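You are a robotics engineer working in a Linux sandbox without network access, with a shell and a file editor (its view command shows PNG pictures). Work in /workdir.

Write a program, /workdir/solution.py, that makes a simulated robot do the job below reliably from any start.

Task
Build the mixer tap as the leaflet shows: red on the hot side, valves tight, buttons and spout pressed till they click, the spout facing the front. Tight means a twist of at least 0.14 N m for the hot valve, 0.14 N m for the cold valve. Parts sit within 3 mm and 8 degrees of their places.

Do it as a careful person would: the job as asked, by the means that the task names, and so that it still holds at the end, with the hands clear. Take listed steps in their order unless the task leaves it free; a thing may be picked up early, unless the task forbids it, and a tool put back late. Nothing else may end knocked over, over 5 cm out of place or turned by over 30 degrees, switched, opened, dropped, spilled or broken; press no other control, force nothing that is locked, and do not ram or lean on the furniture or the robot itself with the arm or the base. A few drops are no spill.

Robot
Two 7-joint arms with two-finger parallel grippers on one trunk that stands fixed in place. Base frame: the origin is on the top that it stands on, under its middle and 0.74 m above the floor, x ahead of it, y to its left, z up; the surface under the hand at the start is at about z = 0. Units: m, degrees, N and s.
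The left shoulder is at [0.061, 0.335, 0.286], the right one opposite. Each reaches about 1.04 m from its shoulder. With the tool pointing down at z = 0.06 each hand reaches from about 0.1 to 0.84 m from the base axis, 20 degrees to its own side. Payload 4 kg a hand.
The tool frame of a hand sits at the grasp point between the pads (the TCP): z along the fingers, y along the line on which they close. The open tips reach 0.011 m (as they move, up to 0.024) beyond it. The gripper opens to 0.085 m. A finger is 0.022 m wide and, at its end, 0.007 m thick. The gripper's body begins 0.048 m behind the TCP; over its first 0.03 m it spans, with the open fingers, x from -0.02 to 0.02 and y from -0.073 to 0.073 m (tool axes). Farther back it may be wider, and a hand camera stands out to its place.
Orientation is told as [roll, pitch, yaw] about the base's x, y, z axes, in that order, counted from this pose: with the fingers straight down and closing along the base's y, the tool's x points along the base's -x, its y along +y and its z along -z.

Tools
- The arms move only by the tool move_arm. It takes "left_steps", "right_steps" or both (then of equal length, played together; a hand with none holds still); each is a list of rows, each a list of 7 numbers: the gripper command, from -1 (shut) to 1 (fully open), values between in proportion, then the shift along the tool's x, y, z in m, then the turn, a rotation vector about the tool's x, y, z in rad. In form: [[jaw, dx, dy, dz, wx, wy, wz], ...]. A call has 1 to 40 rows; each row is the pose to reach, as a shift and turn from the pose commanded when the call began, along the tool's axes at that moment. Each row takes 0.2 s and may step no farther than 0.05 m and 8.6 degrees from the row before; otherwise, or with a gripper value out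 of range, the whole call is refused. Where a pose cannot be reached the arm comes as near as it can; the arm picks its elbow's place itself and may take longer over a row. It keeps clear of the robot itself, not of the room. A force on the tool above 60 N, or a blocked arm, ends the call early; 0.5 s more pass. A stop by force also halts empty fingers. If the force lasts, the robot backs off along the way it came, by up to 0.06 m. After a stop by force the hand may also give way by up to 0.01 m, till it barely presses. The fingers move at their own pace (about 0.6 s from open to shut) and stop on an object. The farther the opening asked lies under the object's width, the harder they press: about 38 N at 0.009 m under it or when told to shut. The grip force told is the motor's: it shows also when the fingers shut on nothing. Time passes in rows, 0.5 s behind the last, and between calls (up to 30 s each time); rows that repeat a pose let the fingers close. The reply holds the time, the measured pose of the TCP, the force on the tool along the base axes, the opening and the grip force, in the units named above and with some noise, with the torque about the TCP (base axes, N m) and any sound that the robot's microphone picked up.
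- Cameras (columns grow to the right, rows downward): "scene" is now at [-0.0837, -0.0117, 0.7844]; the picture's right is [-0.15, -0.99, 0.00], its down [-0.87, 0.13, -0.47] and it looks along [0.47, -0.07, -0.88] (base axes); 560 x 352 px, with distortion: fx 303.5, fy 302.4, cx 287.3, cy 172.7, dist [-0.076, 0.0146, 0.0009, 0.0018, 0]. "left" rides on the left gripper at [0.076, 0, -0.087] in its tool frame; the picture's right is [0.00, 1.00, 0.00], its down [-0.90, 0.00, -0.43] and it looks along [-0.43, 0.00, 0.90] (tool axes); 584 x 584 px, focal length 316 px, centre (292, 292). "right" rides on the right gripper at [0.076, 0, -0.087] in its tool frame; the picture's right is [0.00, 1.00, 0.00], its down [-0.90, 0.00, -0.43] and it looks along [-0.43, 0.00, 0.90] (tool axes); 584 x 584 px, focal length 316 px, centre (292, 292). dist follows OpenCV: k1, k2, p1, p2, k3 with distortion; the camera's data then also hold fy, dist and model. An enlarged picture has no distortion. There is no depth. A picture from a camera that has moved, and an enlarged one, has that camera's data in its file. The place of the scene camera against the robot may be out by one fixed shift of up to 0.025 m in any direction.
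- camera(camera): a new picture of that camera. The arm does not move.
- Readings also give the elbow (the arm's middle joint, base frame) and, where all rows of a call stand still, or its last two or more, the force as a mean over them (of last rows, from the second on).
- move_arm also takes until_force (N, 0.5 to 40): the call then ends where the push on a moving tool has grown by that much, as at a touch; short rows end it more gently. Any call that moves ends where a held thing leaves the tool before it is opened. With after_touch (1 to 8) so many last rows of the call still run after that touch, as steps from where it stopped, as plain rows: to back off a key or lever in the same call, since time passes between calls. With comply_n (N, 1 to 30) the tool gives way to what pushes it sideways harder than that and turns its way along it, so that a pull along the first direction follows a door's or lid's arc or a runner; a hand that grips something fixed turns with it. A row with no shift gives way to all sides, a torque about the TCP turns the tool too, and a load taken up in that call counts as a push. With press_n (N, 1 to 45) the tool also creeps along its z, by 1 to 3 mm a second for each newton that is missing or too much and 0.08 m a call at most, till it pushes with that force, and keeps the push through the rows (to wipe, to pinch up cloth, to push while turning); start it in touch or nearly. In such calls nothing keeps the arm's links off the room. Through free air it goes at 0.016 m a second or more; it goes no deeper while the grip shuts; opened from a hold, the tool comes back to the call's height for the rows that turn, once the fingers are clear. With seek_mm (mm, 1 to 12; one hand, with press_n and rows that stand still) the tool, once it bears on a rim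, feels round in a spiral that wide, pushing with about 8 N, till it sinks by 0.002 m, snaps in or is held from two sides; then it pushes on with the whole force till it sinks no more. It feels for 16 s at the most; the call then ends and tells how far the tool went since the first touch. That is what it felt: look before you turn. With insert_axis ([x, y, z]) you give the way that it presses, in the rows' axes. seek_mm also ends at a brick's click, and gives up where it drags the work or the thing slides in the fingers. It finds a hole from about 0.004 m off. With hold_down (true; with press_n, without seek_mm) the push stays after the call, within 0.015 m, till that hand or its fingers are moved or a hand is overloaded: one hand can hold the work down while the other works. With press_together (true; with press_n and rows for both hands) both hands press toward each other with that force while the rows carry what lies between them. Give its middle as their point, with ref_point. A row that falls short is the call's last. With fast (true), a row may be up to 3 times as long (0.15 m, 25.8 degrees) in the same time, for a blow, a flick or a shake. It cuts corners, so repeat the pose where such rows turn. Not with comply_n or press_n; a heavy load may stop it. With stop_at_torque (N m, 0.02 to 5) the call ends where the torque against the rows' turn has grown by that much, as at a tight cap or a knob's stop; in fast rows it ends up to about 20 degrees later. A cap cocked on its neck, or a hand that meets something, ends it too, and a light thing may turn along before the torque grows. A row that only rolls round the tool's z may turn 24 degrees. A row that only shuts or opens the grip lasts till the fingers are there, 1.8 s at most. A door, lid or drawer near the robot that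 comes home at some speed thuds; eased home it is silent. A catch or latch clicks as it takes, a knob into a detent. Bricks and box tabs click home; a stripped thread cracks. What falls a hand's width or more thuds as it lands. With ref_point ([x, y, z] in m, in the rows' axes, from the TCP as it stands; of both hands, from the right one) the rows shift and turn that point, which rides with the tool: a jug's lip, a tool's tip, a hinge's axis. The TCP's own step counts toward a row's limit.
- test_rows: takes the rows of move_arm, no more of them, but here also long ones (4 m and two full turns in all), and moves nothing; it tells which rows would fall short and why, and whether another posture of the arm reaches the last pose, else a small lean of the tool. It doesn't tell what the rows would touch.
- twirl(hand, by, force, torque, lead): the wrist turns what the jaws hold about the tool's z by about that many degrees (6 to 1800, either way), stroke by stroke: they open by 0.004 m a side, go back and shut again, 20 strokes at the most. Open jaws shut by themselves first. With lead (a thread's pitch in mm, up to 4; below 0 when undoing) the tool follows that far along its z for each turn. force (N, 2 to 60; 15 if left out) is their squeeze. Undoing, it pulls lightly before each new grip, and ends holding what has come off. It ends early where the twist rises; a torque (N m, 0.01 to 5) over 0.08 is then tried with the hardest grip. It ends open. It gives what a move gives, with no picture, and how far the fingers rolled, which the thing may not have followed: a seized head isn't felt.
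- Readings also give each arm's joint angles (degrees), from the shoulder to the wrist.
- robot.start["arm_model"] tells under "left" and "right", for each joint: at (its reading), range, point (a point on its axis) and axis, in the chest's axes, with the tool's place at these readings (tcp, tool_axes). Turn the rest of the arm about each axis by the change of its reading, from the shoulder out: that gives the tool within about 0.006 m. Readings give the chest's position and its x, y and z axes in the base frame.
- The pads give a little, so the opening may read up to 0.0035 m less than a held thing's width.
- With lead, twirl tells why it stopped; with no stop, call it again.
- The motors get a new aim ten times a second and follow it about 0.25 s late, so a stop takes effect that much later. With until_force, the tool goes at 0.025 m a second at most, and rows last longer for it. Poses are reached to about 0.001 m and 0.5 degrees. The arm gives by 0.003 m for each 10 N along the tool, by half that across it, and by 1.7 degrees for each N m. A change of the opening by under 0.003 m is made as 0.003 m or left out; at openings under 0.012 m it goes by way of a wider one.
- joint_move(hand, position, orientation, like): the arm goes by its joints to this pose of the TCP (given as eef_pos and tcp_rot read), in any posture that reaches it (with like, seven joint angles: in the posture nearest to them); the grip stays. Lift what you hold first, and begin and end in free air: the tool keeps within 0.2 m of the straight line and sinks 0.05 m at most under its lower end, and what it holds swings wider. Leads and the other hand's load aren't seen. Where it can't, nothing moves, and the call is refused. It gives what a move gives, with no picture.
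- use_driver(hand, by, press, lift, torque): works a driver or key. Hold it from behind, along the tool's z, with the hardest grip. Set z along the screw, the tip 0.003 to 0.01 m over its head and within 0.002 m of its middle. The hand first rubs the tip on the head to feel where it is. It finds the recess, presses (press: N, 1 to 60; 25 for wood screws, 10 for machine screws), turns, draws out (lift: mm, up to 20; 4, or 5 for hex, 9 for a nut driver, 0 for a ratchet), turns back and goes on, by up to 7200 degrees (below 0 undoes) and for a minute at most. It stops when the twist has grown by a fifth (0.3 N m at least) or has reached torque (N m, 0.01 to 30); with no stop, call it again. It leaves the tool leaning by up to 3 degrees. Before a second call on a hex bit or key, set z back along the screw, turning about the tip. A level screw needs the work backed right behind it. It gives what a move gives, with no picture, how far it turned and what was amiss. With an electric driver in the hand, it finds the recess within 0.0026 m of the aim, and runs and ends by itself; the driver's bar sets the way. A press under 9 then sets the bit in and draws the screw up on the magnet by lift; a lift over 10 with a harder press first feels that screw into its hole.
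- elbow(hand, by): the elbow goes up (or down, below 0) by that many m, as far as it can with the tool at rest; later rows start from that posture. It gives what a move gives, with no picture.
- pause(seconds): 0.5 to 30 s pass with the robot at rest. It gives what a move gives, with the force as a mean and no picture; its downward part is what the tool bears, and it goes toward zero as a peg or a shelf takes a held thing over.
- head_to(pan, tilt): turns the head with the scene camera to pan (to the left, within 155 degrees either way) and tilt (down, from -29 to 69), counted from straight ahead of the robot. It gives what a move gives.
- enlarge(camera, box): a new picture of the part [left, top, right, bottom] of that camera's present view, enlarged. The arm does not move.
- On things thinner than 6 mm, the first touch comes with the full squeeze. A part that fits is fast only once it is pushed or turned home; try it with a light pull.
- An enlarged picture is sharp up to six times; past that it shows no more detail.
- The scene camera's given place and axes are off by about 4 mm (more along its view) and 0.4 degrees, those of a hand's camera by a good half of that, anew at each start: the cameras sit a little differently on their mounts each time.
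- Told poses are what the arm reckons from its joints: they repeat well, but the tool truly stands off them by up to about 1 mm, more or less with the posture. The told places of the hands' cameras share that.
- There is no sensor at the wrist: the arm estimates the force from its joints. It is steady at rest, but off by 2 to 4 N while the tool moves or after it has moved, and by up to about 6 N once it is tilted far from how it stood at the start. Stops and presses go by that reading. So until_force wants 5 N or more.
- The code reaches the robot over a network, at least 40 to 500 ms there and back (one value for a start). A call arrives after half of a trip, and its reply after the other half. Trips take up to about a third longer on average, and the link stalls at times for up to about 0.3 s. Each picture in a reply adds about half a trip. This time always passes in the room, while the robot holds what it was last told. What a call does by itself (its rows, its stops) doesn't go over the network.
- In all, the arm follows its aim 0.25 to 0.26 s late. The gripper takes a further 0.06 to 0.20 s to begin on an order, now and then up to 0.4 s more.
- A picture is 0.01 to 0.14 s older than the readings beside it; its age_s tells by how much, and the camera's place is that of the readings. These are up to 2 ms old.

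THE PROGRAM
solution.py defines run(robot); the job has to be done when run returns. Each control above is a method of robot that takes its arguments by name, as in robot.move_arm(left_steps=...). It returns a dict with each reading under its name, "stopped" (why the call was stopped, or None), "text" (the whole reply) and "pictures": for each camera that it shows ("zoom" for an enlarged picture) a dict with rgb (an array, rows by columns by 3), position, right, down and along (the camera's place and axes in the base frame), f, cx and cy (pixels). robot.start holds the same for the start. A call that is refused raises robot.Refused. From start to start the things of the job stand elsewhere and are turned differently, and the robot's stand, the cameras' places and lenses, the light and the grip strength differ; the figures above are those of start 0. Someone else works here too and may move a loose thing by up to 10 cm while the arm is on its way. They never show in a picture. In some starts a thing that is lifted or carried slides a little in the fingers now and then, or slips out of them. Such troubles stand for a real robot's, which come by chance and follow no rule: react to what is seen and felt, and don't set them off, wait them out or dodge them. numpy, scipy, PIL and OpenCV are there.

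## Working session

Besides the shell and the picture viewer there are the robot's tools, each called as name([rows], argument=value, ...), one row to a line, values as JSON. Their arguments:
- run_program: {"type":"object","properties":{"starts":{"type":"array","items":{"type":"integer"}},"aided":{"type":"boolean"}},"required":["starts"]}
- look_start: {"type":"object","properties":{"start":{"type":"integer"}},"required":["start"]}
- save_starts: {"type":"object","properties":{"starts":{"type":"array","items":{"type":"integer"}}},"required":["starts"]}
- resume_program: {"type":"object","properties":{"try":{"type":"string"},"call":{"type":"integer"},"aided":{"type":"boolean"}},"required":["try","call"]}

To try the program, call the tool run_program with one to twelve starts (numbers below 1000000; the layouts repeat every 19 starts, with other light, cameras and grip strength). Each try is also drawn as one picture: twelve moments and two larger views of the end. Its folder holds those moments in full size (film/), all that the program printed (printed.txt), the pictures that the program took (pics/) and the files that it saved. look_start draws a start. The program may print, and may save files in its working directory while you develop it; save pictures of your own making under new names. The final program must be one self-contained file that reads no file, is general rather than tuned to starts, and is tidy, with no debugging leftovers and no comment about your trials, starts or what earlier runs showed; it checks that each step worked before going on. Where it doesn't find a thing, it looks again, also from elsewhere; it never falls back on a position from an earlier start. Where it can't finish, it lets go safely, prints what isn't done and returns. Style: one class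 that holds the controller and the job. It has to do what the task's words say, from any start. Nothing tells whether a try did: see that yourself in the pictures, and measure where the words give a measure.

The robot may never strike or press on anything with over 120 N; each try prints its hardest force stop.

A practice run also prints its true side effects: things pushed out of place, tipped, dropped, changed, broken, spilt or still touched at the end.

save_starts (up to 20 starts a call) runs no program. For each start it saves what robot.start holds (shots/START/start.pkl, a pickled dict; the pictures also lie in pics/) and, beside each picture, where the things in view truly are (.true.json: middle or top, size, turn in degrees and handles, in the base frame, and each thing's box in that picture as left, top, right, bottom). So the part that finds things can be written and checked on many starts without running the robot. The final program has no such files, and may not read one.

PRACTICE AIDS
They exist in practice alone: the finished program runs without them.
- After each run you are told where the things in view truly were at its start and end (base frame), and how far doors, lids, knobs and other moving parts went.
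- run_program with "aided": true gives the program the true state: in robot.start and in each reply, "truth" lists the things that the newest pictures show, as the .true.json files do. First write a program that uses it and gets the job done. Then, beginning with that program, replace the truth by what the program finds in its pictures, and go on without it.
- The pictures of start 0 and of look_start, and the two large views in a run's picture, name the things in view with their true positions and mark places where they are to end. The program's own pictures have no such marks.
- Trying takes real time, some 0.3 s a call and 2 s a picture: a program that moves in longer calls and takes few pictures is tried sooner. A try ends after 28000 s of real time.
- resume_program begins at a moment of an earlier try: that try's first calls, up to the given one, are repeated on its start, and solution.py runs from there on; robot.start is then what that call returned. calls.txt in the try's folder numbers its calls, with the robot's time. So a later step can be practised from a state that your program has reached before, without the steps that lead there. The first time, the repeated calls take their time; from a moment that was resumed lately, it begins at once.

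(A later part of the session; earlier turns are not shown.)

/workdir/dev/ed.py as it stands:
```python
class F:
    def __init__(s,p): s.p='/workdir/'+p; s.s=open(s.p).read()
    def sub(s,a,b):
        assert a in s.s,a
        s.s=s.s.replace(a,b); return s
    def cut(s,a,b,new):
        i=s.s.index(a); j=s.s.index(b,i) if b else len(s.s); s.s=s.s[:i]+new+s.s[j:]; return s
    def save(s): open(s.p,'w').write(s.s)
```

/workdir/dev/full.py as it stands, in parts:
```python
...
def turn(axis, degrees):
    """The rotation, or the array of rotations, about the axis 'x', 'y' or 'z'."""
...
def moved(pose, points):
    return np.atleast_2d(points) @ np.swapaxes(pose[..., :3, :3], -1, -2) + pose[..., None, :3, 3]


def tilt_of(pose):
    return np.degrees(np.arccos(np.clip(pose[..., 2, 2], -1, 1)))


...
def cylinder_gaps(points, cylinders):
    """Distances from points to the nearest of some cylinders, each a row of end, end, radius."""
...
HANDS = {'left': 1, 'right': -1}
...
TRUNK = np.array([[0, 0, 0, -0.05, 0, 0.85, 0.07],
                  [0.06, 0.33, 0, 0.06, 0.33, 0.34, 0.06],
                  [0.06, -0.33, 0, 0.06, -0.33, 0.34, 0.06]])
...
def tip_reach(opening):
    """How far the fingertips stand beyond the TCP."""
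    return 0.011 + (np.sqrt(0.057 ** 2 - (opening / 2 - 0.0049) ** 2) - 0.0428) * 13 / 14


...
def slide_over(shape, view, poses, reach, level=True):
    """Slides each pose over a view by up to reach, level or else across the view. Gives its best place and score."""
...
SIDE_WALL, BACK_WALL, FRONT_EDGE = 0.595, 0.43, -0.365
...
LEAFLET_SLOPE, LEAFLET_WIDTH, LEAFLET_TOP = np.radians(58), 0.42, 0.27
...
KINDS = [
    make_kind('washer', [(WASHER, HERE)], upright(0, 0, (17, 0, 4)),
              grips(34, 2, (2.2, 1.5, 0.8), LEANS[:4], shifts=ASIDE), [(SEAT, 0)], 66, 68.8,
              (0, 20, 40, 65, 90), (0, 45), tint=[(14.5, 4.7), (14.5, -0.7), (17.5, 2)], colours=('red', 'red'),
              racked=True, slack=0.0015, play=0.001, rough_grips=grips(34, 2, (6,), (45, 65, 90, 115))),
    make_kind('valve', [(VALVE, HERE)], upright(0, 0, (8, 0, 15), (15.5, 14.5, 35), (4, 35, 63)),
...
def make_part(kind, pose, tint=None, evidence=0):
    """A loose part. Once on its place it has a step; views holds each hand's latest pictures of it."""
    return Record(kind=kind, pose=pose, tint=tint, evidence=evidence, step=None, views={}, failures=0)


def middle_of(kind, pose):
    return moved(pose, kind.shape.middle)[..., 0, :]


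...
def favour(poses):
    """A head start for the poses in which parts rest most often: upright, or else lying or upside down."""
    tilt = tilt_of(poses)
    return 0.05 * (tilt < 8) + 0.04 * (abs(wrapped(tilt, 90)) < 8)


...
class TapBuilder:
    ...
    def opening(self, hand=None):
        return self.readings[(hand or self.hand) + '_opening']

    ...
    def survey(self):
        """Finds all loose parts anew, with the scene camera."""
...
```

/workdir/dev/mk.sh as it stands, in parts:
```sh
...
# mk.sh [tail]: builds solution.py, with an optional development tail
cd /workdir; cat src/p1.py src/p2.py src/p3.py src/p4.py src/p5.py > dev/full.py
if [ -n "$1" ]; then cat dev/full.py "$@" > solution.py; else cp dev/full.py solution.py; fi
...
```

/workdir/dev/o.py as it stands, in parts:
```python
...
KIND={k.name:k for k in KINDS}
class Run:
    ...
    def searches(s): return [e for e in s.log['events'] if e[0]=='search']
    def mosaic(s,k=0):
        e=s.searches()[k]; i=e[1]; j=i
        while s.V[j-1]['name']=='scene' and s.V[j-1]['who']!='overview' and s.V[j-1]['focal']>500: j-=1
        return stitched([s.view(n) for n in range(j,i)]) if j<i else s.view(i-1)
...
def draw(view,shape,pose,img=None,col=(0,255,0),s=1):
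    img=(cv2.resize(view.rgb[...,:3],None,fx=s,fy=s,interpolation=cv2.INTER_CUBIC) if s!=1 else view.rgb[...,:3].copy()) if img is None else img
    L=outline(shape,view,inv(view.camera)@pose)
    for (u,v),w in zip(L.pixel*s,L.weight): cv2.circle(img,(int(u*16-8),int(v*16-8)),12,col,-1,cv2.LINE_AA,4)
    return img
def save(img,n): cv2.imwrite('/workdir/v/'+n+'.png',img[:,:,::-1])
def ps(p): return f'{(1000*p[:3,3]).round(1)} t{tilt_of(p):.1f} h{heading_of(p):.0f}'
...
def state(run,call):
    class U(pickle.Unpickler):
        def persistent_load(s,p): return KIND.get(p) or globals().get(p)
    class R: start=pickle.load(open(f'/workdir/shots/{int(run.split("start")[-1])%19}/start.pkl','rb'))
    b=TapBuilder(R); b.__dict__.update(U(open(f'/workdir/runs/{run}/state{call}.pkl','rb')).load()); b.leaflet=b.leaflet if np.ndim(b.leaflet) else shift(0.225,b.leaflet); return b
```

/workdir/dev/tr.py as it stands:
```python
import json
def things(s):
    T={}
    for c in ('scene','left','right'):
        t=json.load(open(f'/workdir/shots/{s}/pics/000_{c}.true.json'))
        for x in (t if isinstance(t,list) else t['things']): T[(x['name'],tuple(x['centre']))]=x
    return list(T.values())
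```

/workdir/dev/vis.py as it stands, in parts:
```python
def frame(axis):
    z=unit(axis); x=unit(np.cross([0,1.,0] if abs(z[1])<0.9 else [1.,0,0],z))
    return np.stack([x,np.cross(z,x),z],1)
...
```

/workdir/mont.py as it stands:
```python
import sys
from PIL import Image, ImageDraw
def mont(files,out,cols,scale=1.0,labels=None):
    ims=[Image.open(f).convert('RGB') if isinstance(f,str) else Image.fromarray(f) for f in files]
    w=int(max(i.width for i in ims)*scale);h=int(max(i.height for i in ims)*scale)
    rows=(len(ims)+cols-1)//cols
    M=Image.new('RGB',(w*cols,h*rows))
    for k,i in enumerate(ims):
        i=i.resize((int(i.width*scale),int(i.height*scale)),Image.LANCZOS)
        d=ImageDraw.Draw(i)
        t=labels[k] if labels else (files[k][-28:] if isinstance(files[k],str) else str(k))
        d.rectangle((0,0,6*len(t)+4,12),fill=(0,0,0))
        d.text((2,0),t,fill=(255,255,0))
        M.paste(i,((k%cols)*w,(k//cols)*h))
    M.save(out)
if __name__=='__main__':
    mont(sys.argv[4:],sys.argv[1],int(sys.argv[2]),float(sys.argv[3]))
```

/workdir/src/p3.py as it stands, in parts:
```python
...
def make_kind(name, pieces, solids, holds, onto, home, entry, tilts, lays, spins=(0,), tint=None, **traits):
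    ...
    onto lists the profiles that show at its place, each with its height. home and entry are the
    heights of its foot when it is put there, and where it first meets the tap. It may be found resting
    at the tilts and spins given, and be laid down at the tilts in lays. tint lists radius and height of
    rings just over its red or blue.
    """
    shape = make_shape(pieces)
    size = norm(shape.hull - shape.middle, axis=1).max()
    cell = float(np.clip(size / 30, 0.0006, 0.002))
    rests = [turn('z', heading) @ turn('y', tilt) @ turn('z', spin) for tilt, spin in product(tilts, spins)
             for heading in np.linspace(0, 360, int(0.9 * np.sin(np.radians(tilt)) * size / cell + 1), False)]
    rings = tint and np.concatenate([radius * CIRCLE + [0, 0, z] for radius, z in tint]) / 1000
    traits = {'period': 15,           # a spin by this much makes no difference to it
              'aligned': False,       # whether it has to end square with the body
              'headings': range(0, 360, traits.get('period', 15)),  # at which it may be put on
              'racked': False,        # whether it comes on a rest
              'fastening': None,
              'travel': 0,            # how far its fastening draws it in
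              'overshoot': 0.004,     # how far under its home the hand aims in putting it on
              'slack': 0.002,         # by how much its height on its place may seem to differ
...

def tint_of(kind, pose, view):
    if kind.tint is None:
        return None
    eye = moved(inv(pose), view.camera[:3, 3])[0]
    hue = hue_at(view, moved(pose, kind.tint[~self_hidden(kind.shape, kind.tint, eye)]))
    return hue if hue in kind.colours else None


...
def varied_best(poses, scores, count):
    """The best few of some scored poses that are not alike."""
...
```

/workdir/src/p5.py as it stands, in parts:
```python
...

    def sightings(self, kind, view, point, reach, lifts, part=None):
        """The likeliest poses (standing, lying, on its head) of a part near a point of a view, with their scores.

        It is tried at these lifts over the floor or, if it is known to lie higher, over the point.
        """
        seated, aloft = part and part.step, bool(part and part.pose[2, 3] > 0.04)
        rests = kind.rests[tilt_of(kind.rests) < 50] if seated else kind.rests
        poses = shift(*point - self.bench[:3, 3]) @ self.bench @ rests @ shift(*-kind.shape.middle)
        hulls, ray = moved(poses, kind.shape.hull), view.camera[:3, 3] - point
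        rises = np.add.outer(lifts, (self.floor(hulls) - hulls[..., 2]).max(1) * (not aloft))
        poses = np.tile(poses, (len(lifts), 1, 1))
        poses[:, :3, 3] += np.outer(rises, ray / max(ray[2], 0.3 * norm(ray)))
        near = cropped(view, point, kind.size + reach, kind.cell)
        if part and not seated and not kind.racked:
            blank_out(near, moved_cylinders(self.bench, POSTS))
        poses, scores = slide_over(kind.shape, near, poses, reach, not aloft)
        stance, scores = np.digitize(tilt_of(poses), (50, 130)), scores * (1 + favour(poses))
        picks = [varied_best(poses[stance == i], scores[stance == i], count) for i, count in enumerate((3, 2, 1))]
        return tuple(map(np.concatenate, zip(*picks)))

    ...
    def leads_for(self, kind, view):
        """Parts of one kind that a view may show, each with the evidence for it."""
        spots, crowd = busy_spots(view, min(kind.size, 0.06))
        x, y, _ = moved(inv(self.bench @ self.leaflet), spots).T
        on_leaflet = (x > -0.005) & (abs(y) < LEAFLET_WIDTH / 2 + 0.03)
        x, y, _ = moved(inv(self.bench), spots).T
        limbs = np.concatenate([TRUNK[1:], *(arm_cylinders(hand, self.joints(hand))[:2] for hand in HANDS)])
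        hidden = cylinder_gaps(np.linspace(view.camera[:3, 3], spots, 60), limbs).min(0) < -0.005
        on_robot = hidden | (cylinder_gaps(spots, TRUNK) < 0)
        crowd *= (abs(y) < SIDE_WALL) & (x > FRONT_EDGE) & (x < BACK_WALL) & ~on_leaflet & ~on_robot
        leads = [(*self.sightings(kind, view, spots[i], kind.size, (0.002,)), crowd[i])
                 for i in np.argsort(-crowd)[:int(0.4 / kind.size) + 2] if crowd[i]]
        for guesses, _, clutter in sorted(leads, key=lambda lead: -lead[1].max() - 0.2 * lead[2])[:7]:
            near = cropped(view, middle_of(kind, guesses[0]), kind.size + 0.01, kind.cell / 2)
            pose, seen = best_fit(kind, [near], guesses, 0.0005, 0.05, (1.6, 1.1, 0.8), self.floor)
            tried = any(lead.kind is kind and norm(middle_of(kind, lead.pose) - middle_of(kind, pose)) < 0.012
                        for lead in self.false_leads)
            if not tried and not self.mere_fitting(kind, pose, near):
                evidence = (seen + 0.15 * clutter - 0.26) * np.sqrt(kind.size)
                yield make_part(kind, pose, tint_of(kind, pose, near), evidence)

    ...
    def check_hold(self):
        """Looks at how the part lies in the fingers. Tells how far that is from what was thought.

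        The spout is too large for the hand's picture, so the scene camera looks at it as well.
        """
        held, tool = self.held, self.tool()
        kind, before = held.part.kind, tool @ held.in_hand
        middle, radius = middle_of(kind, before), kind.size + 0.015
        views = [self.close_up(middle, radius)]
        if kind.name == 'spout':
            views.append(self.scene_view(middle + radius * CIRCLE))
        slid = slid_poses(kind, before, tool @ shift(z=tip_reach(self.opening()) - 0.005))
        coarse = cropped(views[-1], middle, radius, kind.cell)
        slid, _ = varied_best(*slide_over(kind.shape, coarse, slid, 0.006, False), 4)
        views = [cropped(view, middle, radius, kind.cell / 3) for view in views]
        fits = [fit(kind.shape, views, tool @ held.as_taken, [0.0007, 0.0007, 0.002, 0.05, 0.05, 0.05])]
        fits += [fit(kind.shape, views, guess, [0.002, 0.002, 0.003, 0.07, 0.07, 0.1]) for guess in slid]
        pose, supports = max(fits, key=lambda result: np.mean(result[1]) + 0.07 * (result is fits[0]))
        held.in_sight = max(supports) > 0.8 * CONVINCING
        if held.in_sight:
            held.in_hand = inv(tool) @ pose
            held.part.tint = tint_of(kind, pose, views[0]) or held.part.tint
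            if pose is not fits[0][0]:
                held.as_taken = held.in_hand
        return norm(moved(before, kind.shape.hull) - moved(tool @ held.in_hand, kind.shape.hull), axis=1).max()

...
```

View /workdir/v/a.png

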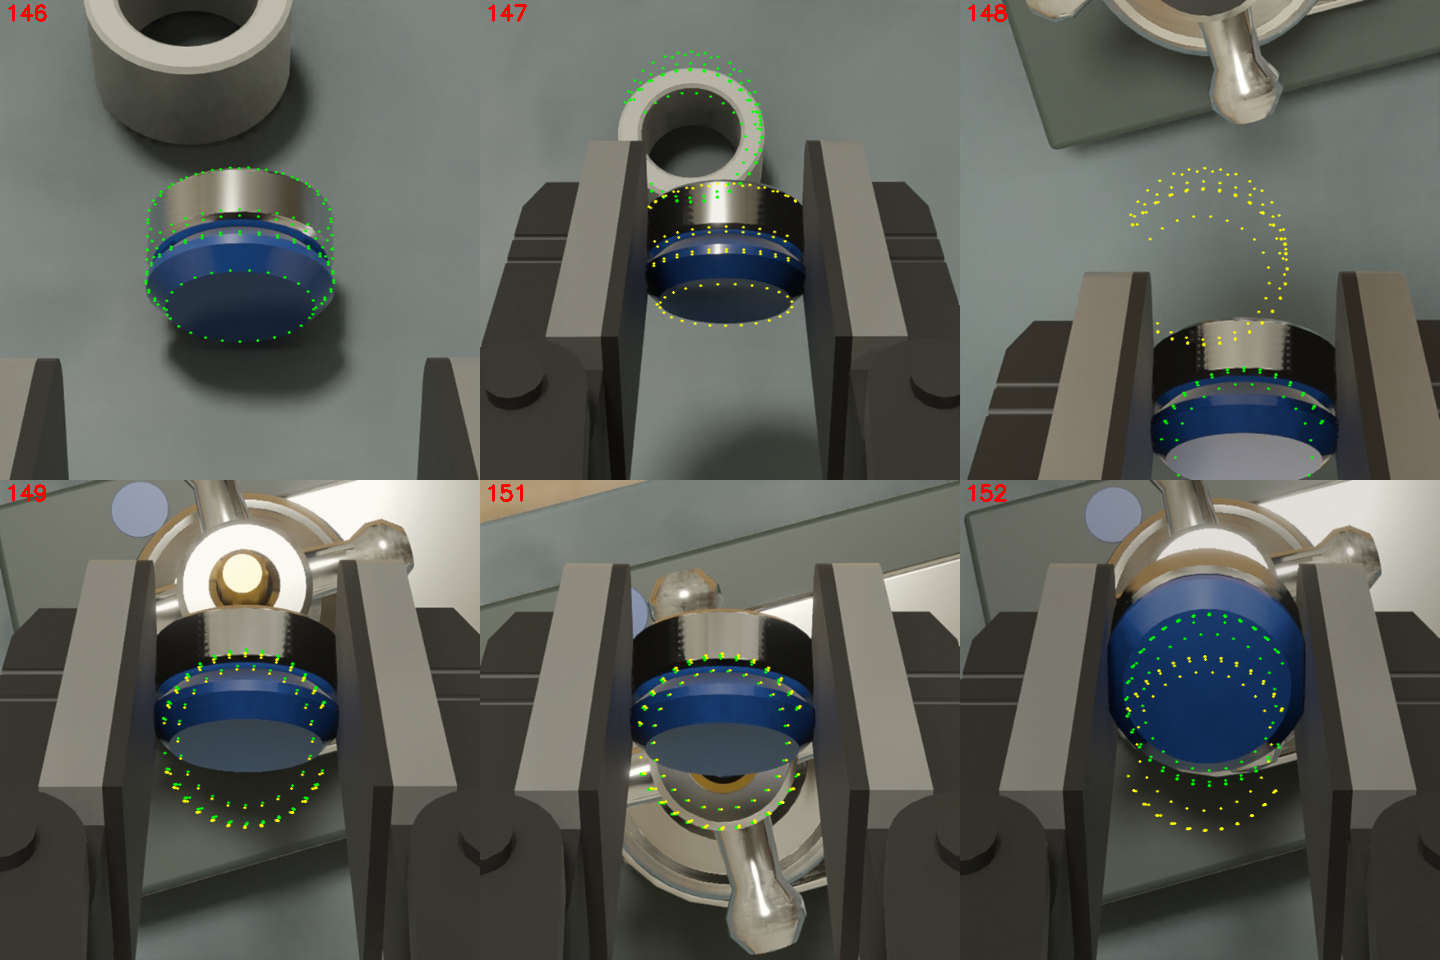

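```bash
cd /workdir; cat dev/h5.py; echo; awk '/DROP spout/,/end$/' runs/024_start6/log.txt | grep -v "feel \|gap " | cut -c1-190 | head -80; awk '/== ring/,/done ring/' runs/024_start35/log.txt | grep -v "feel \|gap " | cut -c1-190 | head
```

```text
exec(open('/workdir/dev/o.py').read())
import collections; S=collections.Counter()
for d in sorted(glob.glob('/workdir/runs/0*')):
    n=d.split('/')[-1]
    try: r=Run(n)
    except Exception as e: continue
    for i,m in enumerate(r.V):
        if m.get('who') in('locate','check_hold') and 'found' in m and m['found'][2]>0.55 and m['truth']:
            k=KIND[m['found'][0]]
            if k.tint is None: continue
            T=[t for t in m['truth'] if k.name in t['name']]; t=min(T,key=lambda t:norm(middle_of(k,m['found'][1])-t['centre'])) if T else None
            S[t['name'] if t and norm(middle_of(k,m['found'][1])-t['centre'])<0.008 else 'false '+k.name,tint_of(k,m['found'][1],r.view(i))]+=1
        if 'place' in m and m['who']=='check_place' and m['place'][0] in('washer','valve'):
            k=KIND['washer']; S['place for',m['place'][0],tint_of(k,m['place'][1]@shift(z=k.home),r.view(i))]+=1
        if m.get('who')=='calibrate': S['dot',m['name'],hue_at(r.view(i),moved(r.searches()[0][2],DOTS[HANDS[m['name']]]))]+=1
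for k in sorted(S,key=str): print(k,S[k])

DROP spout at [121.9  44.1 140.2] tilt 89
[ 936.0 c438 cpu63]     heard: thud
spout: it was dropped on purpose
[ 936.0 c438 cpu63] dump 4 insert < install < install < attempt
[ 939.4 c440 cpu63] == spout
[ 943.6 c454 cpu66] search
      look#149x1 spout seen 0.20 [529.5 169.   24.2] t86.0 h161 | err [142.  -16.4 -11.9] true tilt 92 yaw -164.0
      look#150x1 spout seen 0.22 [542.6 -28.9  -0.7] t81.3 h-166 | err [155.4 -23.6 -25.4] true tilt 92 yaw -164.0
      look#151x1 spout seen 0.21 [532.  -18.9  25.2] t89.9 h175 | err [151.8 -16.7  -2.5] true tilt 92 yaw -164.0
spout: it is not where it was expected
[ 966.7 c463 cpu67] dump 7 locate < locate < take < fetch < install < install < attempt
[ 966.7 c463 cpu67] == spout
[ 971.9 c477 cpu71] search
[ 984.9 c480 cpu72] search
[ 992.5 c484 cpu74] search
[1000.8 c488 cpu75] search
[1007.9 c492 cpu76] search
[1015.6 c496 cpu76] search
[1023.5 c500 cpu78] search
[1032.0 c504 cpu79] search
[1039.2 c508 cpu80] search
[1046.3 c512 cpu81] search
[1054.1 c516 cpu81] search
[1061.0 c520 cpu82] search
[1068.3 c524 cpu83] search
spout: it is nowhere to be seen
[1068.3 c524 cpu83] dump 5 part_for < fetch < install < install < attempt
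[1068.3 c524 cpu83] == spout
      look#177c spout seen 0.17 [315.2  40.8  57.9] t0.7 h-98 | err [-104.    -6.1  121.2] true tilt 92 yaw -164.0
      look#178c spout seen 0.12 [315.1  40.7  58. ] t0.8 h-82 | err [-115.9   -6.4  121.5] true tilt 92 yaw -164.0
      look#179c spout seen 0.11 [315.   40.8  58. ] t1.8 h81 | err [-115.2  -90.8  122.2] true tilt 92 yaw -164.0
spout: it is not where it was expected
[1085.3 c534 cpu84] dump 6 locate < locate < inspect < install < install < attempt
[1085.3 c534 cpu84] == spout
[1090.6 c548 cpu86] search
      look#193x1 spout seen 0.21 [530.  166.6  31.1] t88.4 h172 | err [143.8 -18.4  -1. ] true tilt 92 yaw -164.0
      look#194x1 spout seen 0.17 [544.6 -27.   -4.9] t74.7 h-179 | err [153.1 -23.9  -7.5] true tilt 92 yaw -164.0
      look#195x1 spout seen 0.22 [532.8 -19.   24.5] t89.7 h175 | err [152.2 -16.6  -2.7] true tilt 92 yaw -164.0
spout: it is not where it was expected
[1113.1 c557 cpu87] dump 7 locate < locate < take < fetch < install < install < attempt
[1113.1 c557 cpu87] == spout
[1118.2 c571 cpu90] search
[1130.0 c574 cpu91] search
      look#210x1 spout seen 0.29 [345.6 172.   81.3] t94.6 h-170 | err [-11.9   6.1  38.7] true tilt 92 yaw -164.0
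      look#211x1 spout seen 0.64 [377.2 181.8  25.8] t91.1 h-168 | err [-1.   0.7  0.5] true tilt 92 yaw -164.0
spout: there is no way to grasp it
[1156.2 c585 cpu92] dump 5 take < fetch < install < install < attempt
[1156.2 c585 cpu92] == spout
[1159.1 c599 cpu95] search
      look#225x1 spout seen 0.30 [360.4 173.7  63.3] t94.6 h-171 | err [-12.   -4.1  27.3] true tilt 92 yaw -164.0
      look#226x1 spout seen 0.24 [349.9 168.3  40.4] t89.7 h-156 | err [-2.4  6.4 13.1] true tilt 92 yaw -164.0
      look#227x1 spout seen 0.46 [382.7 186.4  37.8] t91.8 h-178 | err [1.8 3.8 5.3] true tilt 92 yaw -164.0
      look#228x1 spout seen 0.59 [377.4 181.8  26.5] t91.6 h-168 | err [0.1 1.1 0.2] true tilt 92 yaw -164.0
      look#228x2 spout seen 0.57 [377.9 182.9  25.4] t92.0 h-167 | err [ 0.6  2.2 -1. ] true tilt 92 yaw -164.0
spout: there is no way to grasp it
[1204.4 c616 cpu98] dump 5 take < fetch < install < install < attempt
[1204.4 c616 cpu98] == spout
[1209.6 c630 cpu100] search
      look#242x1 spout seen 0.57 [410.2 186.   41.9] t88.6 h161 | err [2.7 1.9 3.3] true tilt 90 yaw 168.0
      look#243x1 spout seen 0.59 [405.6 187.2  27.1] t89.7 h176 | err [ 0.3  3.6 -2. ] true tilt 90 yaw 168.0
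      look#243x2 spout seen 0.59 [406.2 186.   27.4] t89.2 h175 | err [ 0.1  2.1 -1.2] true tilt 90 yaw 168.0
      look#244x1 spout seen 0.63 [406.4 187.4  26.6] t89.7 h176 | err [ 0.8  3.7 -2.6] true tilt 90 yaw 168.0
      look#244x3 spout seen 0.62 [406.2 186.   27.6] t89.3 h175 | err [ 0.1  2.1 -1.1] true tilt 90 yaw 168.0
[1242.7 c642 cpu103] grasped spout left lean 65 cost 97.5 opening 0.0192 tool [397.   79.4  38.8] t24.4 h85
      hold#247 moved 1.7 seen [[0.49, 0.42], [0.19, 0.39], [0.15, 0.4], [0.49, 0.42], [0.3, 0.37]] d [-0.2 -0.3 -0.3] tilt 0.7 spin -0.2 | err [ 0.5  1.3 -0.4] true tilt 90 yaw -30.0
[1246.4 c647 cpu106] detour [[49.0, 41.0, -0.0, 94.0, 20.0, 65.0, 34.0], [38.0, 24.0, -7.0, 89.0, -50.0, -10.0, 63.0], [72.0, 44.0, -22.0, 92.0, -129.0, -106.0, 24.0]]
      hold#250 moved 2.1 seen [[0.53, 0.19], [0.21, 0.22], [0.19, 0.25], [0.22, 0.23], [0.2, 0.22]] d [-0.7 -0.2  0.6] tilt 0.6 spin 1.1 | err [-0.1  1.7 -1.9] true tilt 1 yaw -135.0
      place#251 [0.06] [0. 0.]
      hold#254 moved 7.5 seen [[0.57, 0.24], [0.05, 0.28], [0.13, 0.27], [0.13, 0.27], [0.2, 0.25]] d [ 1.5  1.4 -1.4] tilt 2.8 spin -1.6 | err [ 0.7 -0.1  0.2] true tilt 1 yaw -136.0
      look#255c spout seen 0.70 [315.6  40.7  57.9] t2.6 h-45 | err [-0.5 -0.3 -1.4] true tilt 3 yaw -136.0
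      look#256c spout seen 0.47 [315.5  41.   57.9] t1.2 h-46 | err [ 1.9 -1.2  0. ] true tilt 3 yaw -136.0
      look#257c spout seen 0.47 [315.3  40.8  57.9] t0.7 h-45 | err [ 2.1 -2.3  0.4] true tilt 3 yaw -136.0
[1325.8 c679 cpu111] grasped spout left lean 0 cost 0.0 opening 0.0196 tool [313.5  40.  210.4] t0.7 h135
[1328.8 c680 cpu111]      {'stop_at_torque': 1} went [ 0.9 -1.5  0.1] 45.0 [0.27, 0.04, -0.09]
      look#258c spout seen 0.45 [315.3  40.8  57.9] t0.4 h-0 | err [3.7 0.8 0.2] true tilt 3 yaw -90.0
      look#259c spout seen 0.46 [315.3  40.8  57.9] t0.4 h-0 | err [3.8 0.6 0.3] true tilt 3 yaw -90.0
[1346.2 c690 cpu112] grasped spout left lean 0 cost 0.0 opening 0.0196 tool [314.3  40.4 210.6] t0.2 h-180
[1349.1 c691 cpu112]     heard: snap
[1349.1 c691 cpu112]      {'press_n': 20} went [ 3.8 -0.2 -1.5] 0.4 [0.22, 0.36, -0.3]
      look#260c spout seen 0.46 [315.2  40.9  56.5] t0.4 h-0 | err [ 0.9  0.8 -0.6] true tilt 0 yaw -90.0
[ 865.7 c358 cpu75] == ring
      look#95x1 ring seen 0.13 [ 369.7 -112.5   12. ] t0.0 h-0 | err [-30.3  74.5  -0. ] true tilt 0 yaw 178.0
      look#96x1 ring seen 0.25 [ 395.1 -181.9   26. ] t180.0 h-74 | err [-4.9  5.1 -0. ] true tilt 0 yaw 178.0
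      look#97x1 ring seen 0.11 [ 341.  -115.3   26. ] t180.0 h-160 | err [-59.   71.7  -0. ] true tilt 0 yaw 178.0
ring: it is not where it was expected
[ 883.6 c369 cpu76] dump 7 locate < locate < take < fetch < install < install < attempt
[ 883.6 c369 cpu76] == ring
[ 887.0 c383 cpu78] search
      look#111x1 ring seen 0.76 [ 400.2 -188.5   11.9] t0.0 h-0 | err [ 0.2 -1.5 -0.1] true tilt 0 yaw 178.0
      look#112x1 ring seen 0.79 [ 400.2 -188.4   11.9] t0.0 h-0 | err [ 0.2 -1.4 -0.1] true tilt 0 yaw 178.0
```

```bash
cd /workdir; export OPENBLAS_NUM_THREADS=1; cat dev/a2.py; cat > dev/a6.py <<'EOF'
exec(open('/workdir/dev/o.py').read())
R=Run('024_start6'); S=R.searches(); print([(i,e[1]) for i,e in enumerate(S)])
k=[i for i,e in enumerate(S) if e[1]>=149][0]
v=R.mosaic(k); save(v.rgb,'a'); print(v.rgb.shape)
EOF
python3 dev/a6.py
```

```text
# replays the first survey after each loss of a part
import sys; A=sys.argv[1:]; sys.argv=sys.argv[:1]
exec(open('/workdir/dev/o.py').read())
for d in sorted(sum((glob.glob('/workdir/runs/'+g) for g in A[0].split(',')),[]))[int(A[1])::2]:
    n=d.split('/')[-1]; r=Run(n); calls=sorted(int(f.split('state')[-1][:-4]) for f in glob.glob(d+'/state*.pkl')); seen=set()
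    for k,e in enumerate(r.searches()):
        m=r.V[e[1]-1]; c=[c for c in calls if c<=m['call']]
        if m['name']!='scene' or not c or not m['truth']: continue
        key=str([np.round(t['centre'],2).tolist() for t in m['truth']])
        if key in seen: continue
        seen.add(key); b=state(n,c[-1]); v=r.mosaic(k)
        for h in HANDS: b.readings[h+'_joint angles']=b.rest_joints[h]
        b.parts=[make_part(KIND[nm],p) for nm,p in e[4]]
        for p in b.parts: p.step=1
        b.false_leads=[]; b.park=lambda *a:0; b.scene_view=lambda p:v; t0=time.time(); b.survey(); out=[]; new=[p for p in b.parts if not p.step]
        for p in new:
            mid=middle_of(p.kind,p.pose); T=[t for t in m['truth'] if p.kind.name==t['name'].split()[-1]]; t=min(T,key=lambda t:norm(mid-t['centre'])) if T else None
            if not t or norm(mid-t['centre'])>0.025: out.append(f'FALSE {p.kind.name} {(1000*moved(inv(b.bench),mid)[0]).round()} {p.evidence:.3f}')
            elif p.evidence<CLEAR: out.append(f'faint {p.kind.name} t{t["tilt"]} {p.evidence:.3f}')
        for t in m['truth']:
            nm=t['name'].split()[-1]
            if nm in KIND and not any(p.kind.name==nm and norm(middle_of(p.kind,p.pose)-t['centre'])<0.025 for p in b.parts): out.append(f'MISS {nm} t{t["tilt"]} {(1000*moved(inv(b.bench),np.array(t["centre"]))[0]).round()}')
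        print(n,k,len(new),'%.0fs'%(time.time()-t0),out,flush=True)
[(0, 24), (1, 48), (2, 82), (3, 149), (4, 165), (5, 166), (6, 167), (7, 168), (8, 169), (9, 170), (10, 171), (11, 172), (12, 173), (13, 174), (14, 175), (15, 176), (16, 177), (17, 193), (18, 209), (19, 210), (20, 225), (21, 242)]
(764, 1713, 3)
```

View /workdir/v/a.png

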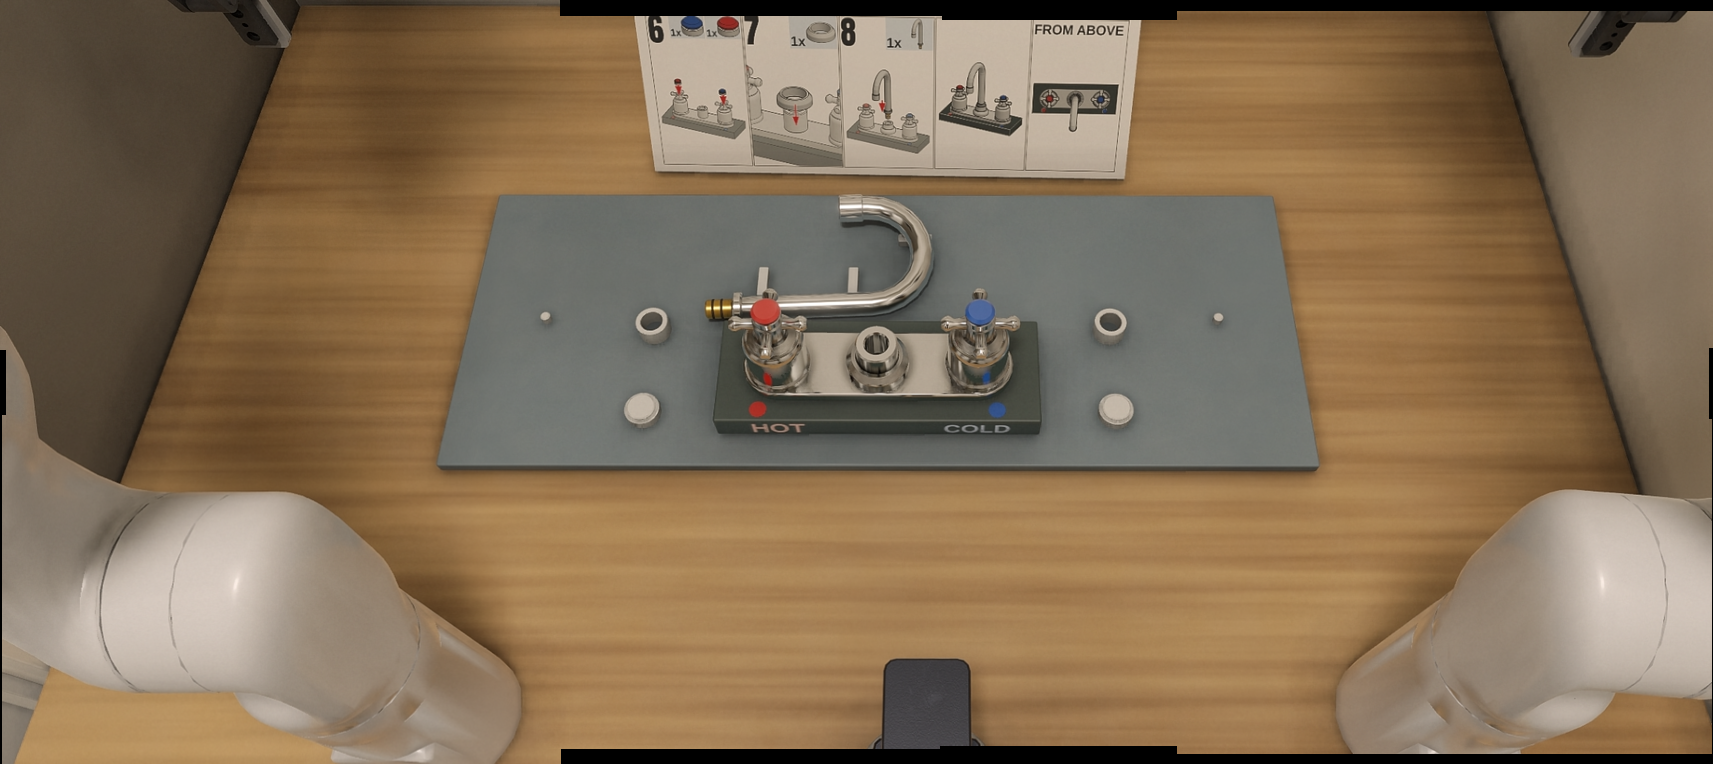

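```bash
cd /workdir; export OPENBLAS_NUM_THREADS=1; cat > dev/a6.py <<'EOF'
exec(open('/workdir/dev/o.py').read())
n='024_start6'; r=Run(n); k=3; e=r.searches()[k]; b=state(n,438); v=r.mosaic(k)
for h in HANDS: b.readings[h+'_joint angles']=b.rest_joints[h]
b.parts=[make_part(KIND[nm],p) for nm,p in e[4]]
for p in b.parts: p.step=1
b.false_leads=[]; b.park=lambda *a:0; b.scene_view=lambda p:v
S=b.sightings
def sg(kind,view,point,*a):
    P,s=S(kind,view,point,*a); print((1000*point).round(),[(ps(p),round(x,2)) for p,x in zip(P,s)]); return P,s
b.sightings=sg
bf=best_fit
def best_fit(*a,**k):
    p,s=bf(*a,**k); print('   fit',ps(p),round(s,2)); return p,s
b.survey(); print([(p.kind.name,ps(p.pose),p.evidence) for p in b.parts if not p.step])
im=(v.rgb[...,:3]*(0.5+0.5*v.rgb[...,3:])).astype(np.uint8)
for p in b.parts:
    if not p.step: draw(v,p.kind.shape,p.pose,im)
save(im[100:500,400:1350],'a')
EOF
python3 dev/a6.py
```

```text
[438.  22.  25.] [('[535.7 -27.1  31.4] t90.0 h180', np.float64(0.43)), ('[361.7 164.5  26.4] t90.0 h-165', np.float64(0.38))]
[378. 167.  25.] [('[330.5 164.8  55.7] t90.0 h-165', np.float64(0.44)), ('[325.2 164.3  49.1] t90.0 h-158', np.float64(0.4))]
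[ 698. -545.   25.] [('[ 687.  -652.    15.2] t90.0 h135', np.float64(0.37)), ('[ 692.5 -655.9   15.2] t90.0 h142', np.float64(0.36))]
[ 69. 632.  25.] [('[155.1 660.8  15.2] t90.0 h22', np.float64(0.35)), ('[132.9 665.9  15.2] t90.0 h30', np.float64(0.34))]
[  65. -531.   25.] [('[ 239.5 -489.4   14.4] t90.0 h75', np.float64(0.42)), ('[ 236.6 -497.3   14.4] t90.0 h67', np.float64(0.41))]
   fit [533.8 -25.5  33.6] t91.3 h180 0.27
   fit [331.6 165.6  50.4] t86.6 h-166 0.25
   fit [ 243.8 -484.2   12.8] t90.8 h83 0.21
   fit [ 699.1 -660.3   11.1] t88.5 h146 0.12
   fit [135.4 668.2  12.4] t88.1 h30 0.14
[438.  22.  25.] [('[535.7 -27.1  31.4] t90.0 h180', np.float64(0.43)), ('[361.7 164.5  26.4] t90.0 h-165', np.float64(0.38))]
[378. 167.  25.] [('[330.5 164.8  55.7] t90.0 h-165', np.float64(0.44)), ('[325.2 164.3  49.1] t90.0 h-158', np.float64(0.4))]
[ 698. -545.   25.] [('[ 687.  -652.    15.2] t90.0 h135', np.float64(0.37)), ('[ 692.5 -655.9   15.2] t90.0 h142', np.float64(0.36))]
[ 69. 632.  25.] [('[155.1 660.8  15.2] t90.0 h22', np.float64(0.35)), ('[132.9 665.9  15.2] t90.0 h30', np.float64(0.34))]
[  65. -531.   25.] [('[ 239.5 -489.4   14.4] t90.0 h75', np.float64(0.42)), ('[ 236.6 -497.3   14.4] t90.0 h67', np.float64(0.41))]
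   fit [533.8 -25.5  33.6] t91.3 h180 0.27
   fit [331.6 165.6  50.4] t86.6 h-166 0.25
   fit [ 243.8 -484.2   12.8] t90.8 h83 0.21
   fit [ 699.1 -660.3   11.1] t88.5 h146 0.12
   fit [135.4 668.2  12.4] t88.1 h30 0.14
[('spout', '[533.8 -25.5  33.6] t91.3 h180', np.float64(0.04342237998738876))]
```

View /workdir/v/a.png

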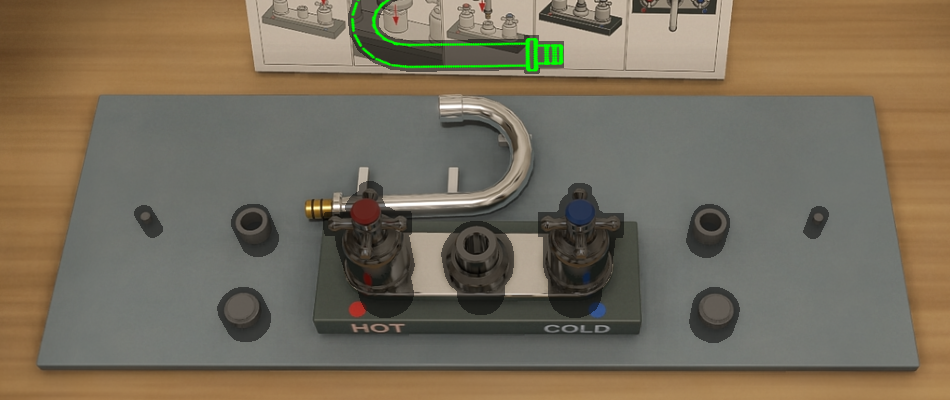

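```bash
cd /workdir/dev; export OPENBLAS_NUM_THREADS=1; cat > e1.py <<'EOF'
from ed import F
f=F('src/p5.py')
f.sub("""    def sightings(self, kind""",'''    def on_table(self, points):
        """Which of these points lie over the open table: within its edge and the walls, not behind the leaflet."""
        x, y, _ = moved(inv(self.bench @ self.leaflet), points).T
        on_leaflet = (x > -0.005) & (abs(y) < LEAFLET_WIDTH / 2 + 0.03)
        x, y, _ = moved(inv(self.bench), points).T
        return (abs(y) < SIDE_WALL) & (x > FRONT_EDGE) & (x < BACK_WALL) & ~on_leaflet

    def sightings(self, kind''')
f.sub("""        stance, scores = np.digitize(tilt_of(poses), (50, 130)), scores * (1 + favour(poses))
""","""        scores *= (1 + favour(poses)) * self.on_table(middle_of(kind, poses))
        stance = np.digitize(tilt_of(poses), (50, 130))
""")
f.sub("""        x, y, _ = moved(inv(self.bench @ self.leaflet), spots).T
        on_leaflet = (x > -0.005) & (abs(y) < LEAFLET_WIDTH / 2 + 0.03)
        x, y, _ = moved(inv(self.bench), spots).T
""","")
f.sub("""        on_robot = hidden | (cylinder_gaps(spots, TRUNK) < 0)
        crowd *= (abs(y) < SIDE_WALL) & (x > FRONT_EDGE) & (x < BACK_WALL) & ~on_leaflet & ~on_robot
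""","""        crowd *= self.on_table(spots) & ~hidden & (cylinder_gaps(spots, TRUNK) > 0)
""")
f.save()
EOF
python3 e1.py; cd ..; python3 dev/a6.py | head -12; python3 - <<'EOF'
exec(open('/workdir/dev/o.py').read())
for k in KINDS: print(k.name,round(k.size,4),k.cell,len(k.rests))
EOF
```

```text
[438.  22.  25.] [('[361.7 164.5  26.4] t90.0 h-165', np.float64(0.38)), ('[353.6 175.4  26.4] t90.0 h-173', np.float64(0.37))]
[378. 167.  25.] [('[330.5 164.8  55.7] t90.0 h-165', np.float64(0.44)), ('[325.2 164.3  49.1] t90.0 h-158', np.float64(0.4))]
[ 698. -545.   25.] [('[ 699.5 -564.3   15.2] t90.0 h-98', np.float64(0.32)), ('[ 670.7 -555.8   15.2] t90.0 h-90', np.float64(0.31))]
[ 69. 632.  25.] [('[155.1 660.8  15.2] t90.0 h22', np.float64(0.35)), ('[132.9 665.9  15.2] t90.0 h30', np.float64(0.34))]
[  65. -531.   25.] [('[ 239.5 -489.4   14.4] t90.0 h75', np.float64(0.42)), ('[ 236.6 -497.3   14.4] t90.0 h67', np.float64(0.41))]
   fit [376.  179.4  22.7] t93.1 h-162 0.4
   fit [331.6 165.6  50.4] t86.6 h-166 0.25
   fit [ 243.8 -484.2   12.8] t90.8 h83 0.21
   fit [135.4 668.2  12.4] t88.1 h30 0.14
   fit [ 704.7 -558.3   14.8] t91.9 h-98 0.15
[('spout', '[376.  179.4  22.7] t93.1 h-162', np.float64(0.08553287371412464))]
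washer 0.0171 0.0006 77
valve 0.0322 0.0010721525596253136 80
cover 0.034 0.0011342708378402615 71
handle 0.0288 0.0009583550722172051 342
button 0.0119 0.0006 28
ring 0.025 0.0008336698770233924 53
spout 0.1055 0.002 96
```

```bash
cd /workdir/dev; export OPENBLAS_NUM_THREADS=1; cat > e1.py <<'EOF'
from ed import F
f=F('src/p3.py')
f.sub("""    rests = [turn('z', heading) @ turn('y', tilt) @ turn('z', spin) for tilt, spin in product(tilts, spins)
             for heading in np.linspace(0, 360, int(0.9 * np.sin(np.radians(tilt)) * size / cell + 1), False)]
""","""    most = max(900 * size, 27)
    rests = [turn('z', heading) @ turn('y', tilt) @ turn('z', spin) for tilt, spin in product(tilts, spins)
             for heading in np.linspace(0, 360, int(most * np.sin(np.radians(tilt)) + 1), False)]
""".replace("most = max(900 * size, 27)","bearings = 0.9 * size / min(cell, 0.001)").replace("most *","bearings *"))
f.sub("""def tint_of(kind""",'''def touches_pads(kind, in_hand, opening):
    """Whether a part lies against both pads, for each of these poses in the tool's frame."""
    pad = np.array([(x, 1, tip_reach(opening) - back) for x, back in product((-0.009, 0, 0.009), np.arange(9) * 0.004)])
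    gaps = [cylinder_gaps(moved(inv(in_hand), pad * [1, side * opening / 2, 1]), kind.solids) for side in (1, -1)]
    return np.min(gaps, -1).max(0) < 0.002 + kind.cell


def tint_of(kind''')
f.save()
f=F('src/p5.py')
f.sub("""        slid, _ = varied_best(*slide_over(kind.shape, coarse, slid, 0.006, False), 4)
""","""        slid, scores = slide_over(kind.shape, coarse, slid, 0.006, False)
        slid, _ = varied_best(slid, scores * touches_pads(kind, inv(tool) @ slid, self.opening()), 4)
""")
f.save()
EOF
python3 e1.py; cd ..; python3 dev/a6.py | head -12; cat dev/h4.py; cat dev/sv.py
```

```text
[438.  22.  25.] [('[362.8 165.4  26.4] t90.0 h-166', np.float64(0.4)), ('[352.9 156.7  26.4] t90.0 h-162', np.float64(0.38))]
[378. 167.  25.] [('[326.4 161.3  55.7] t90.0 h-162', np.float64(0.44)), ('[331.6 165.7  55.7] t90.0 h-166', np.float64(0.41))]
[ 698. -545.   25.] [('[ 701.2 -561.5   15.2] t90.0 h-96', np.float64(0.33)), ('[ 692.4 -566.1   15.2] t90.0 h-100', np.float64(0.33))]
[ 69. 632.  25.] [('[145.2 663.6  15.2] t90.0 h26', np.float64(0.36)), ('[134.  666.   15.2] t90.0 h29', np.float64(0.34))]
[  65. -531.   25.] [('[ 239.  -486.3   14.4] t90.0 h77', np.float64(0.43)), ('[ 240.1 -493.    14.4] t90.0 h73', np.float64(0.42))]
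   fit [372.9 178.3  26.8] t93.0 h-163 0.37
   fit [330.4 163.5  54.8] t91.7 h-158 0.3
   fit [ 243.8 -483.9   13. ] t91.1 h83 0.21
   fit [135.2 668.1  12.3] t88.1 h30 0.14
   fit [ 705.4 -558.7   14.3] t92.0 h-98 0.15
[('spout', '[372.9 178.3  26.8] t93.0 h-163', np.float64(0.07608281996786137))]
exec(open('/workdir/dev/o.py').read())
rows=[]
for d in sorted(glob.glob('/workdir/runs/0*')):
    n=d.split('/')[-1]
    try: r=Run(n)
    except Exception as e: continue
    out={}
    for i,m in enumerate(r.V[:20]):
        if m.get('bench') is None or m['name'] in out: continue
        v=r.view(i); P=project(v,moved(m['bench'],np.array([(x,y,0.012) for x in (-0.058,-0.052,0.055,0.06) for y in np.arange(-0.1,0.1,0.01)])))
        P=P[(P>5).all(1)&(P<np.array(v.rgb.shape[1::-1])-5).all(1)]
        if len(P)<10: continue
        a,g,b=np.median(np.log(sample(v.rgb,P)[:,:3]+8.0),0); out[m['name']]=np.round([a-g,b-g,b-a],2)
    print(n,out)
import sys; A=sys.argv[1:]; sys.argv=sys.argv[:1]
exec(open('/workdir/dev/cov.py').read().replace("__name__=='__main__'","0"))
for d in sorted(glob.glob('/workdir/runs/'+A[0]))[int(A[1])::2]:
    n=d.split('/')[-1]; r=Run(n); c=min(int(f.split('step')[-1][:-4]) for f in glob.glob(d+'/step*.pkl')); b=stepstate(n,c); v=r.mosaic(0)
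    for h in HANDS: b.readings[h+'_joint angles']=b.rest_joints[h]
    b.parts=[]; b.false_leads=[]; b.park=lambda *a:0; b.scene_view=lambda p:v; b.survey()
    T=r.V[r.searches()[0][1]-1]['truth']; out=[]; ev=[]
    for p in b.parts:
        m=middle_of(p.kind,p.pose); e=min([norm(m-t['centre']) for t in T if p.kind.name==t['name'].split()[-1]]+[9])
        if e>0.015: out.append(f'FALSE {p.kind.name} {(1000*moved(inv(b.bench),m)[0]).round()} ev {p.evidence:.3f}')
        else: ev.append((round(p.evidence,3),p.kind.name))
    print(n,len(b.parts),'least',[(float(a),k) for a,k in sorted(ev)[:2]],out,flush=True)
```

```bash
cd /workdir; export OPENBLAS_NUM_THREADS=1; cat >> dev/a6.py <<'EOF'
k=KIND['spout']; P,s=S(k,v,np.array([.438,.022,.025]),k.size,(0.002,))
im=(v.rgb[...,:3]*(0.5+0.5*v.rgb[...,3:])).astype(np.uint8); draw(v,k.shape,P[0],im); print(middle_of(k,P[0]))
P2,s=S(k,v,middle_of(k,P[0]),0.04,(0.002,)); print([(ps(p),x) for p,x in zip(P2,s)]); draw(v,k.shape,P2[0],im,(255,0,0))
save(cv2.resize(im[150:400,600:1050],None,fx=3,fy=3),'a')
EOF
python3 dev/a6.py | tail -2
```

```text
[0.46 0.13 0.03]
[('[493.2  49.6  26.4] t90.0 h-7', np.float64(0.2440478253364563)), ('[499.6  47.9  26.4] t90.0 h-3', np.float64(0.24035987734794617))]
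```

View /workdir/v/a.png

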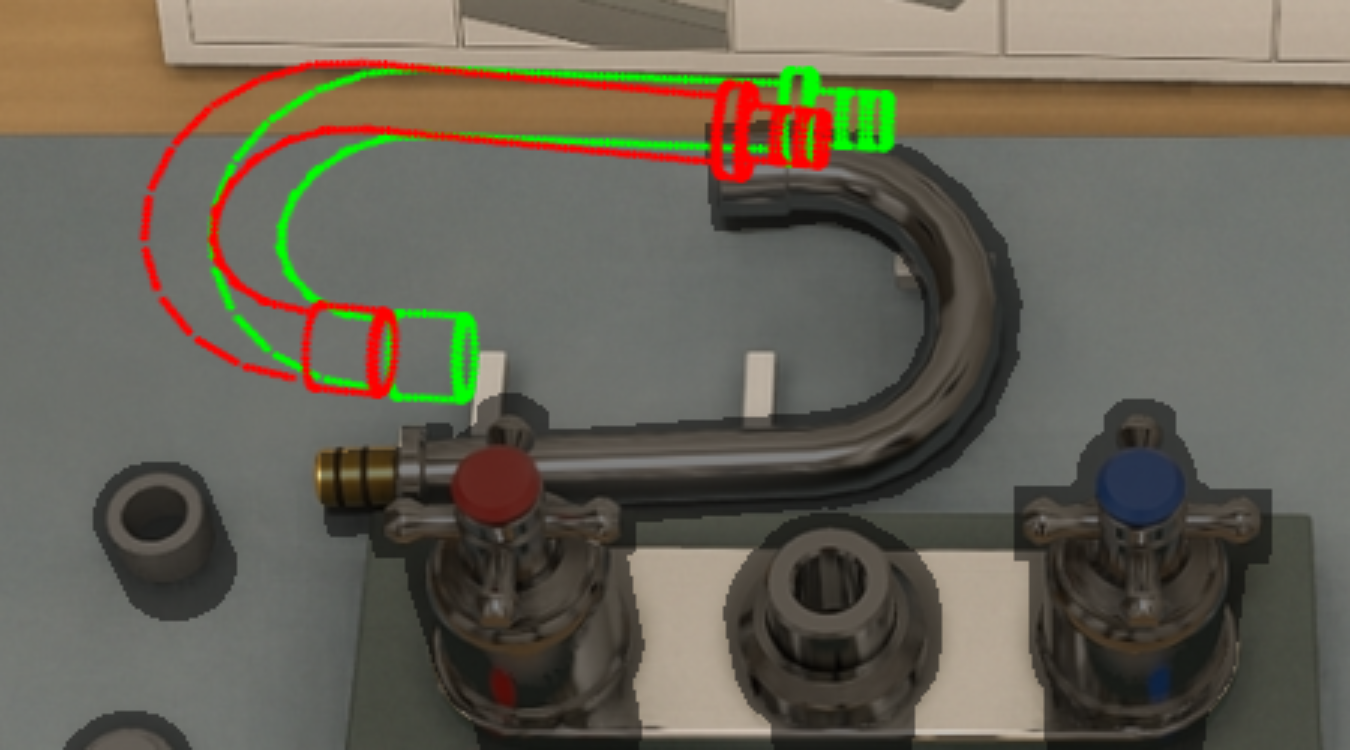

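```bash
cd /workdir; export OPENBLAS_NUM_THREADS=1; sed -i "s/^k=KIND\['spout'\]; P,s/v=r.mosaic(3); b.parts=[p for p in b.parts if p.step]; blank_out(v,b.things()); k=KIND['spout']; P,s/" dev/a6.py; python3 dev/a6.py | tail -2
```

```text
[0.43 0.09 0.03]
[('[330.7 157.6  51.6] t90.0 h-162', np.float64(0.3652241802215576)), ('[325.3 156.5  52.4] t90.0 h-158', np.float64(0.3600436496734619))]
```

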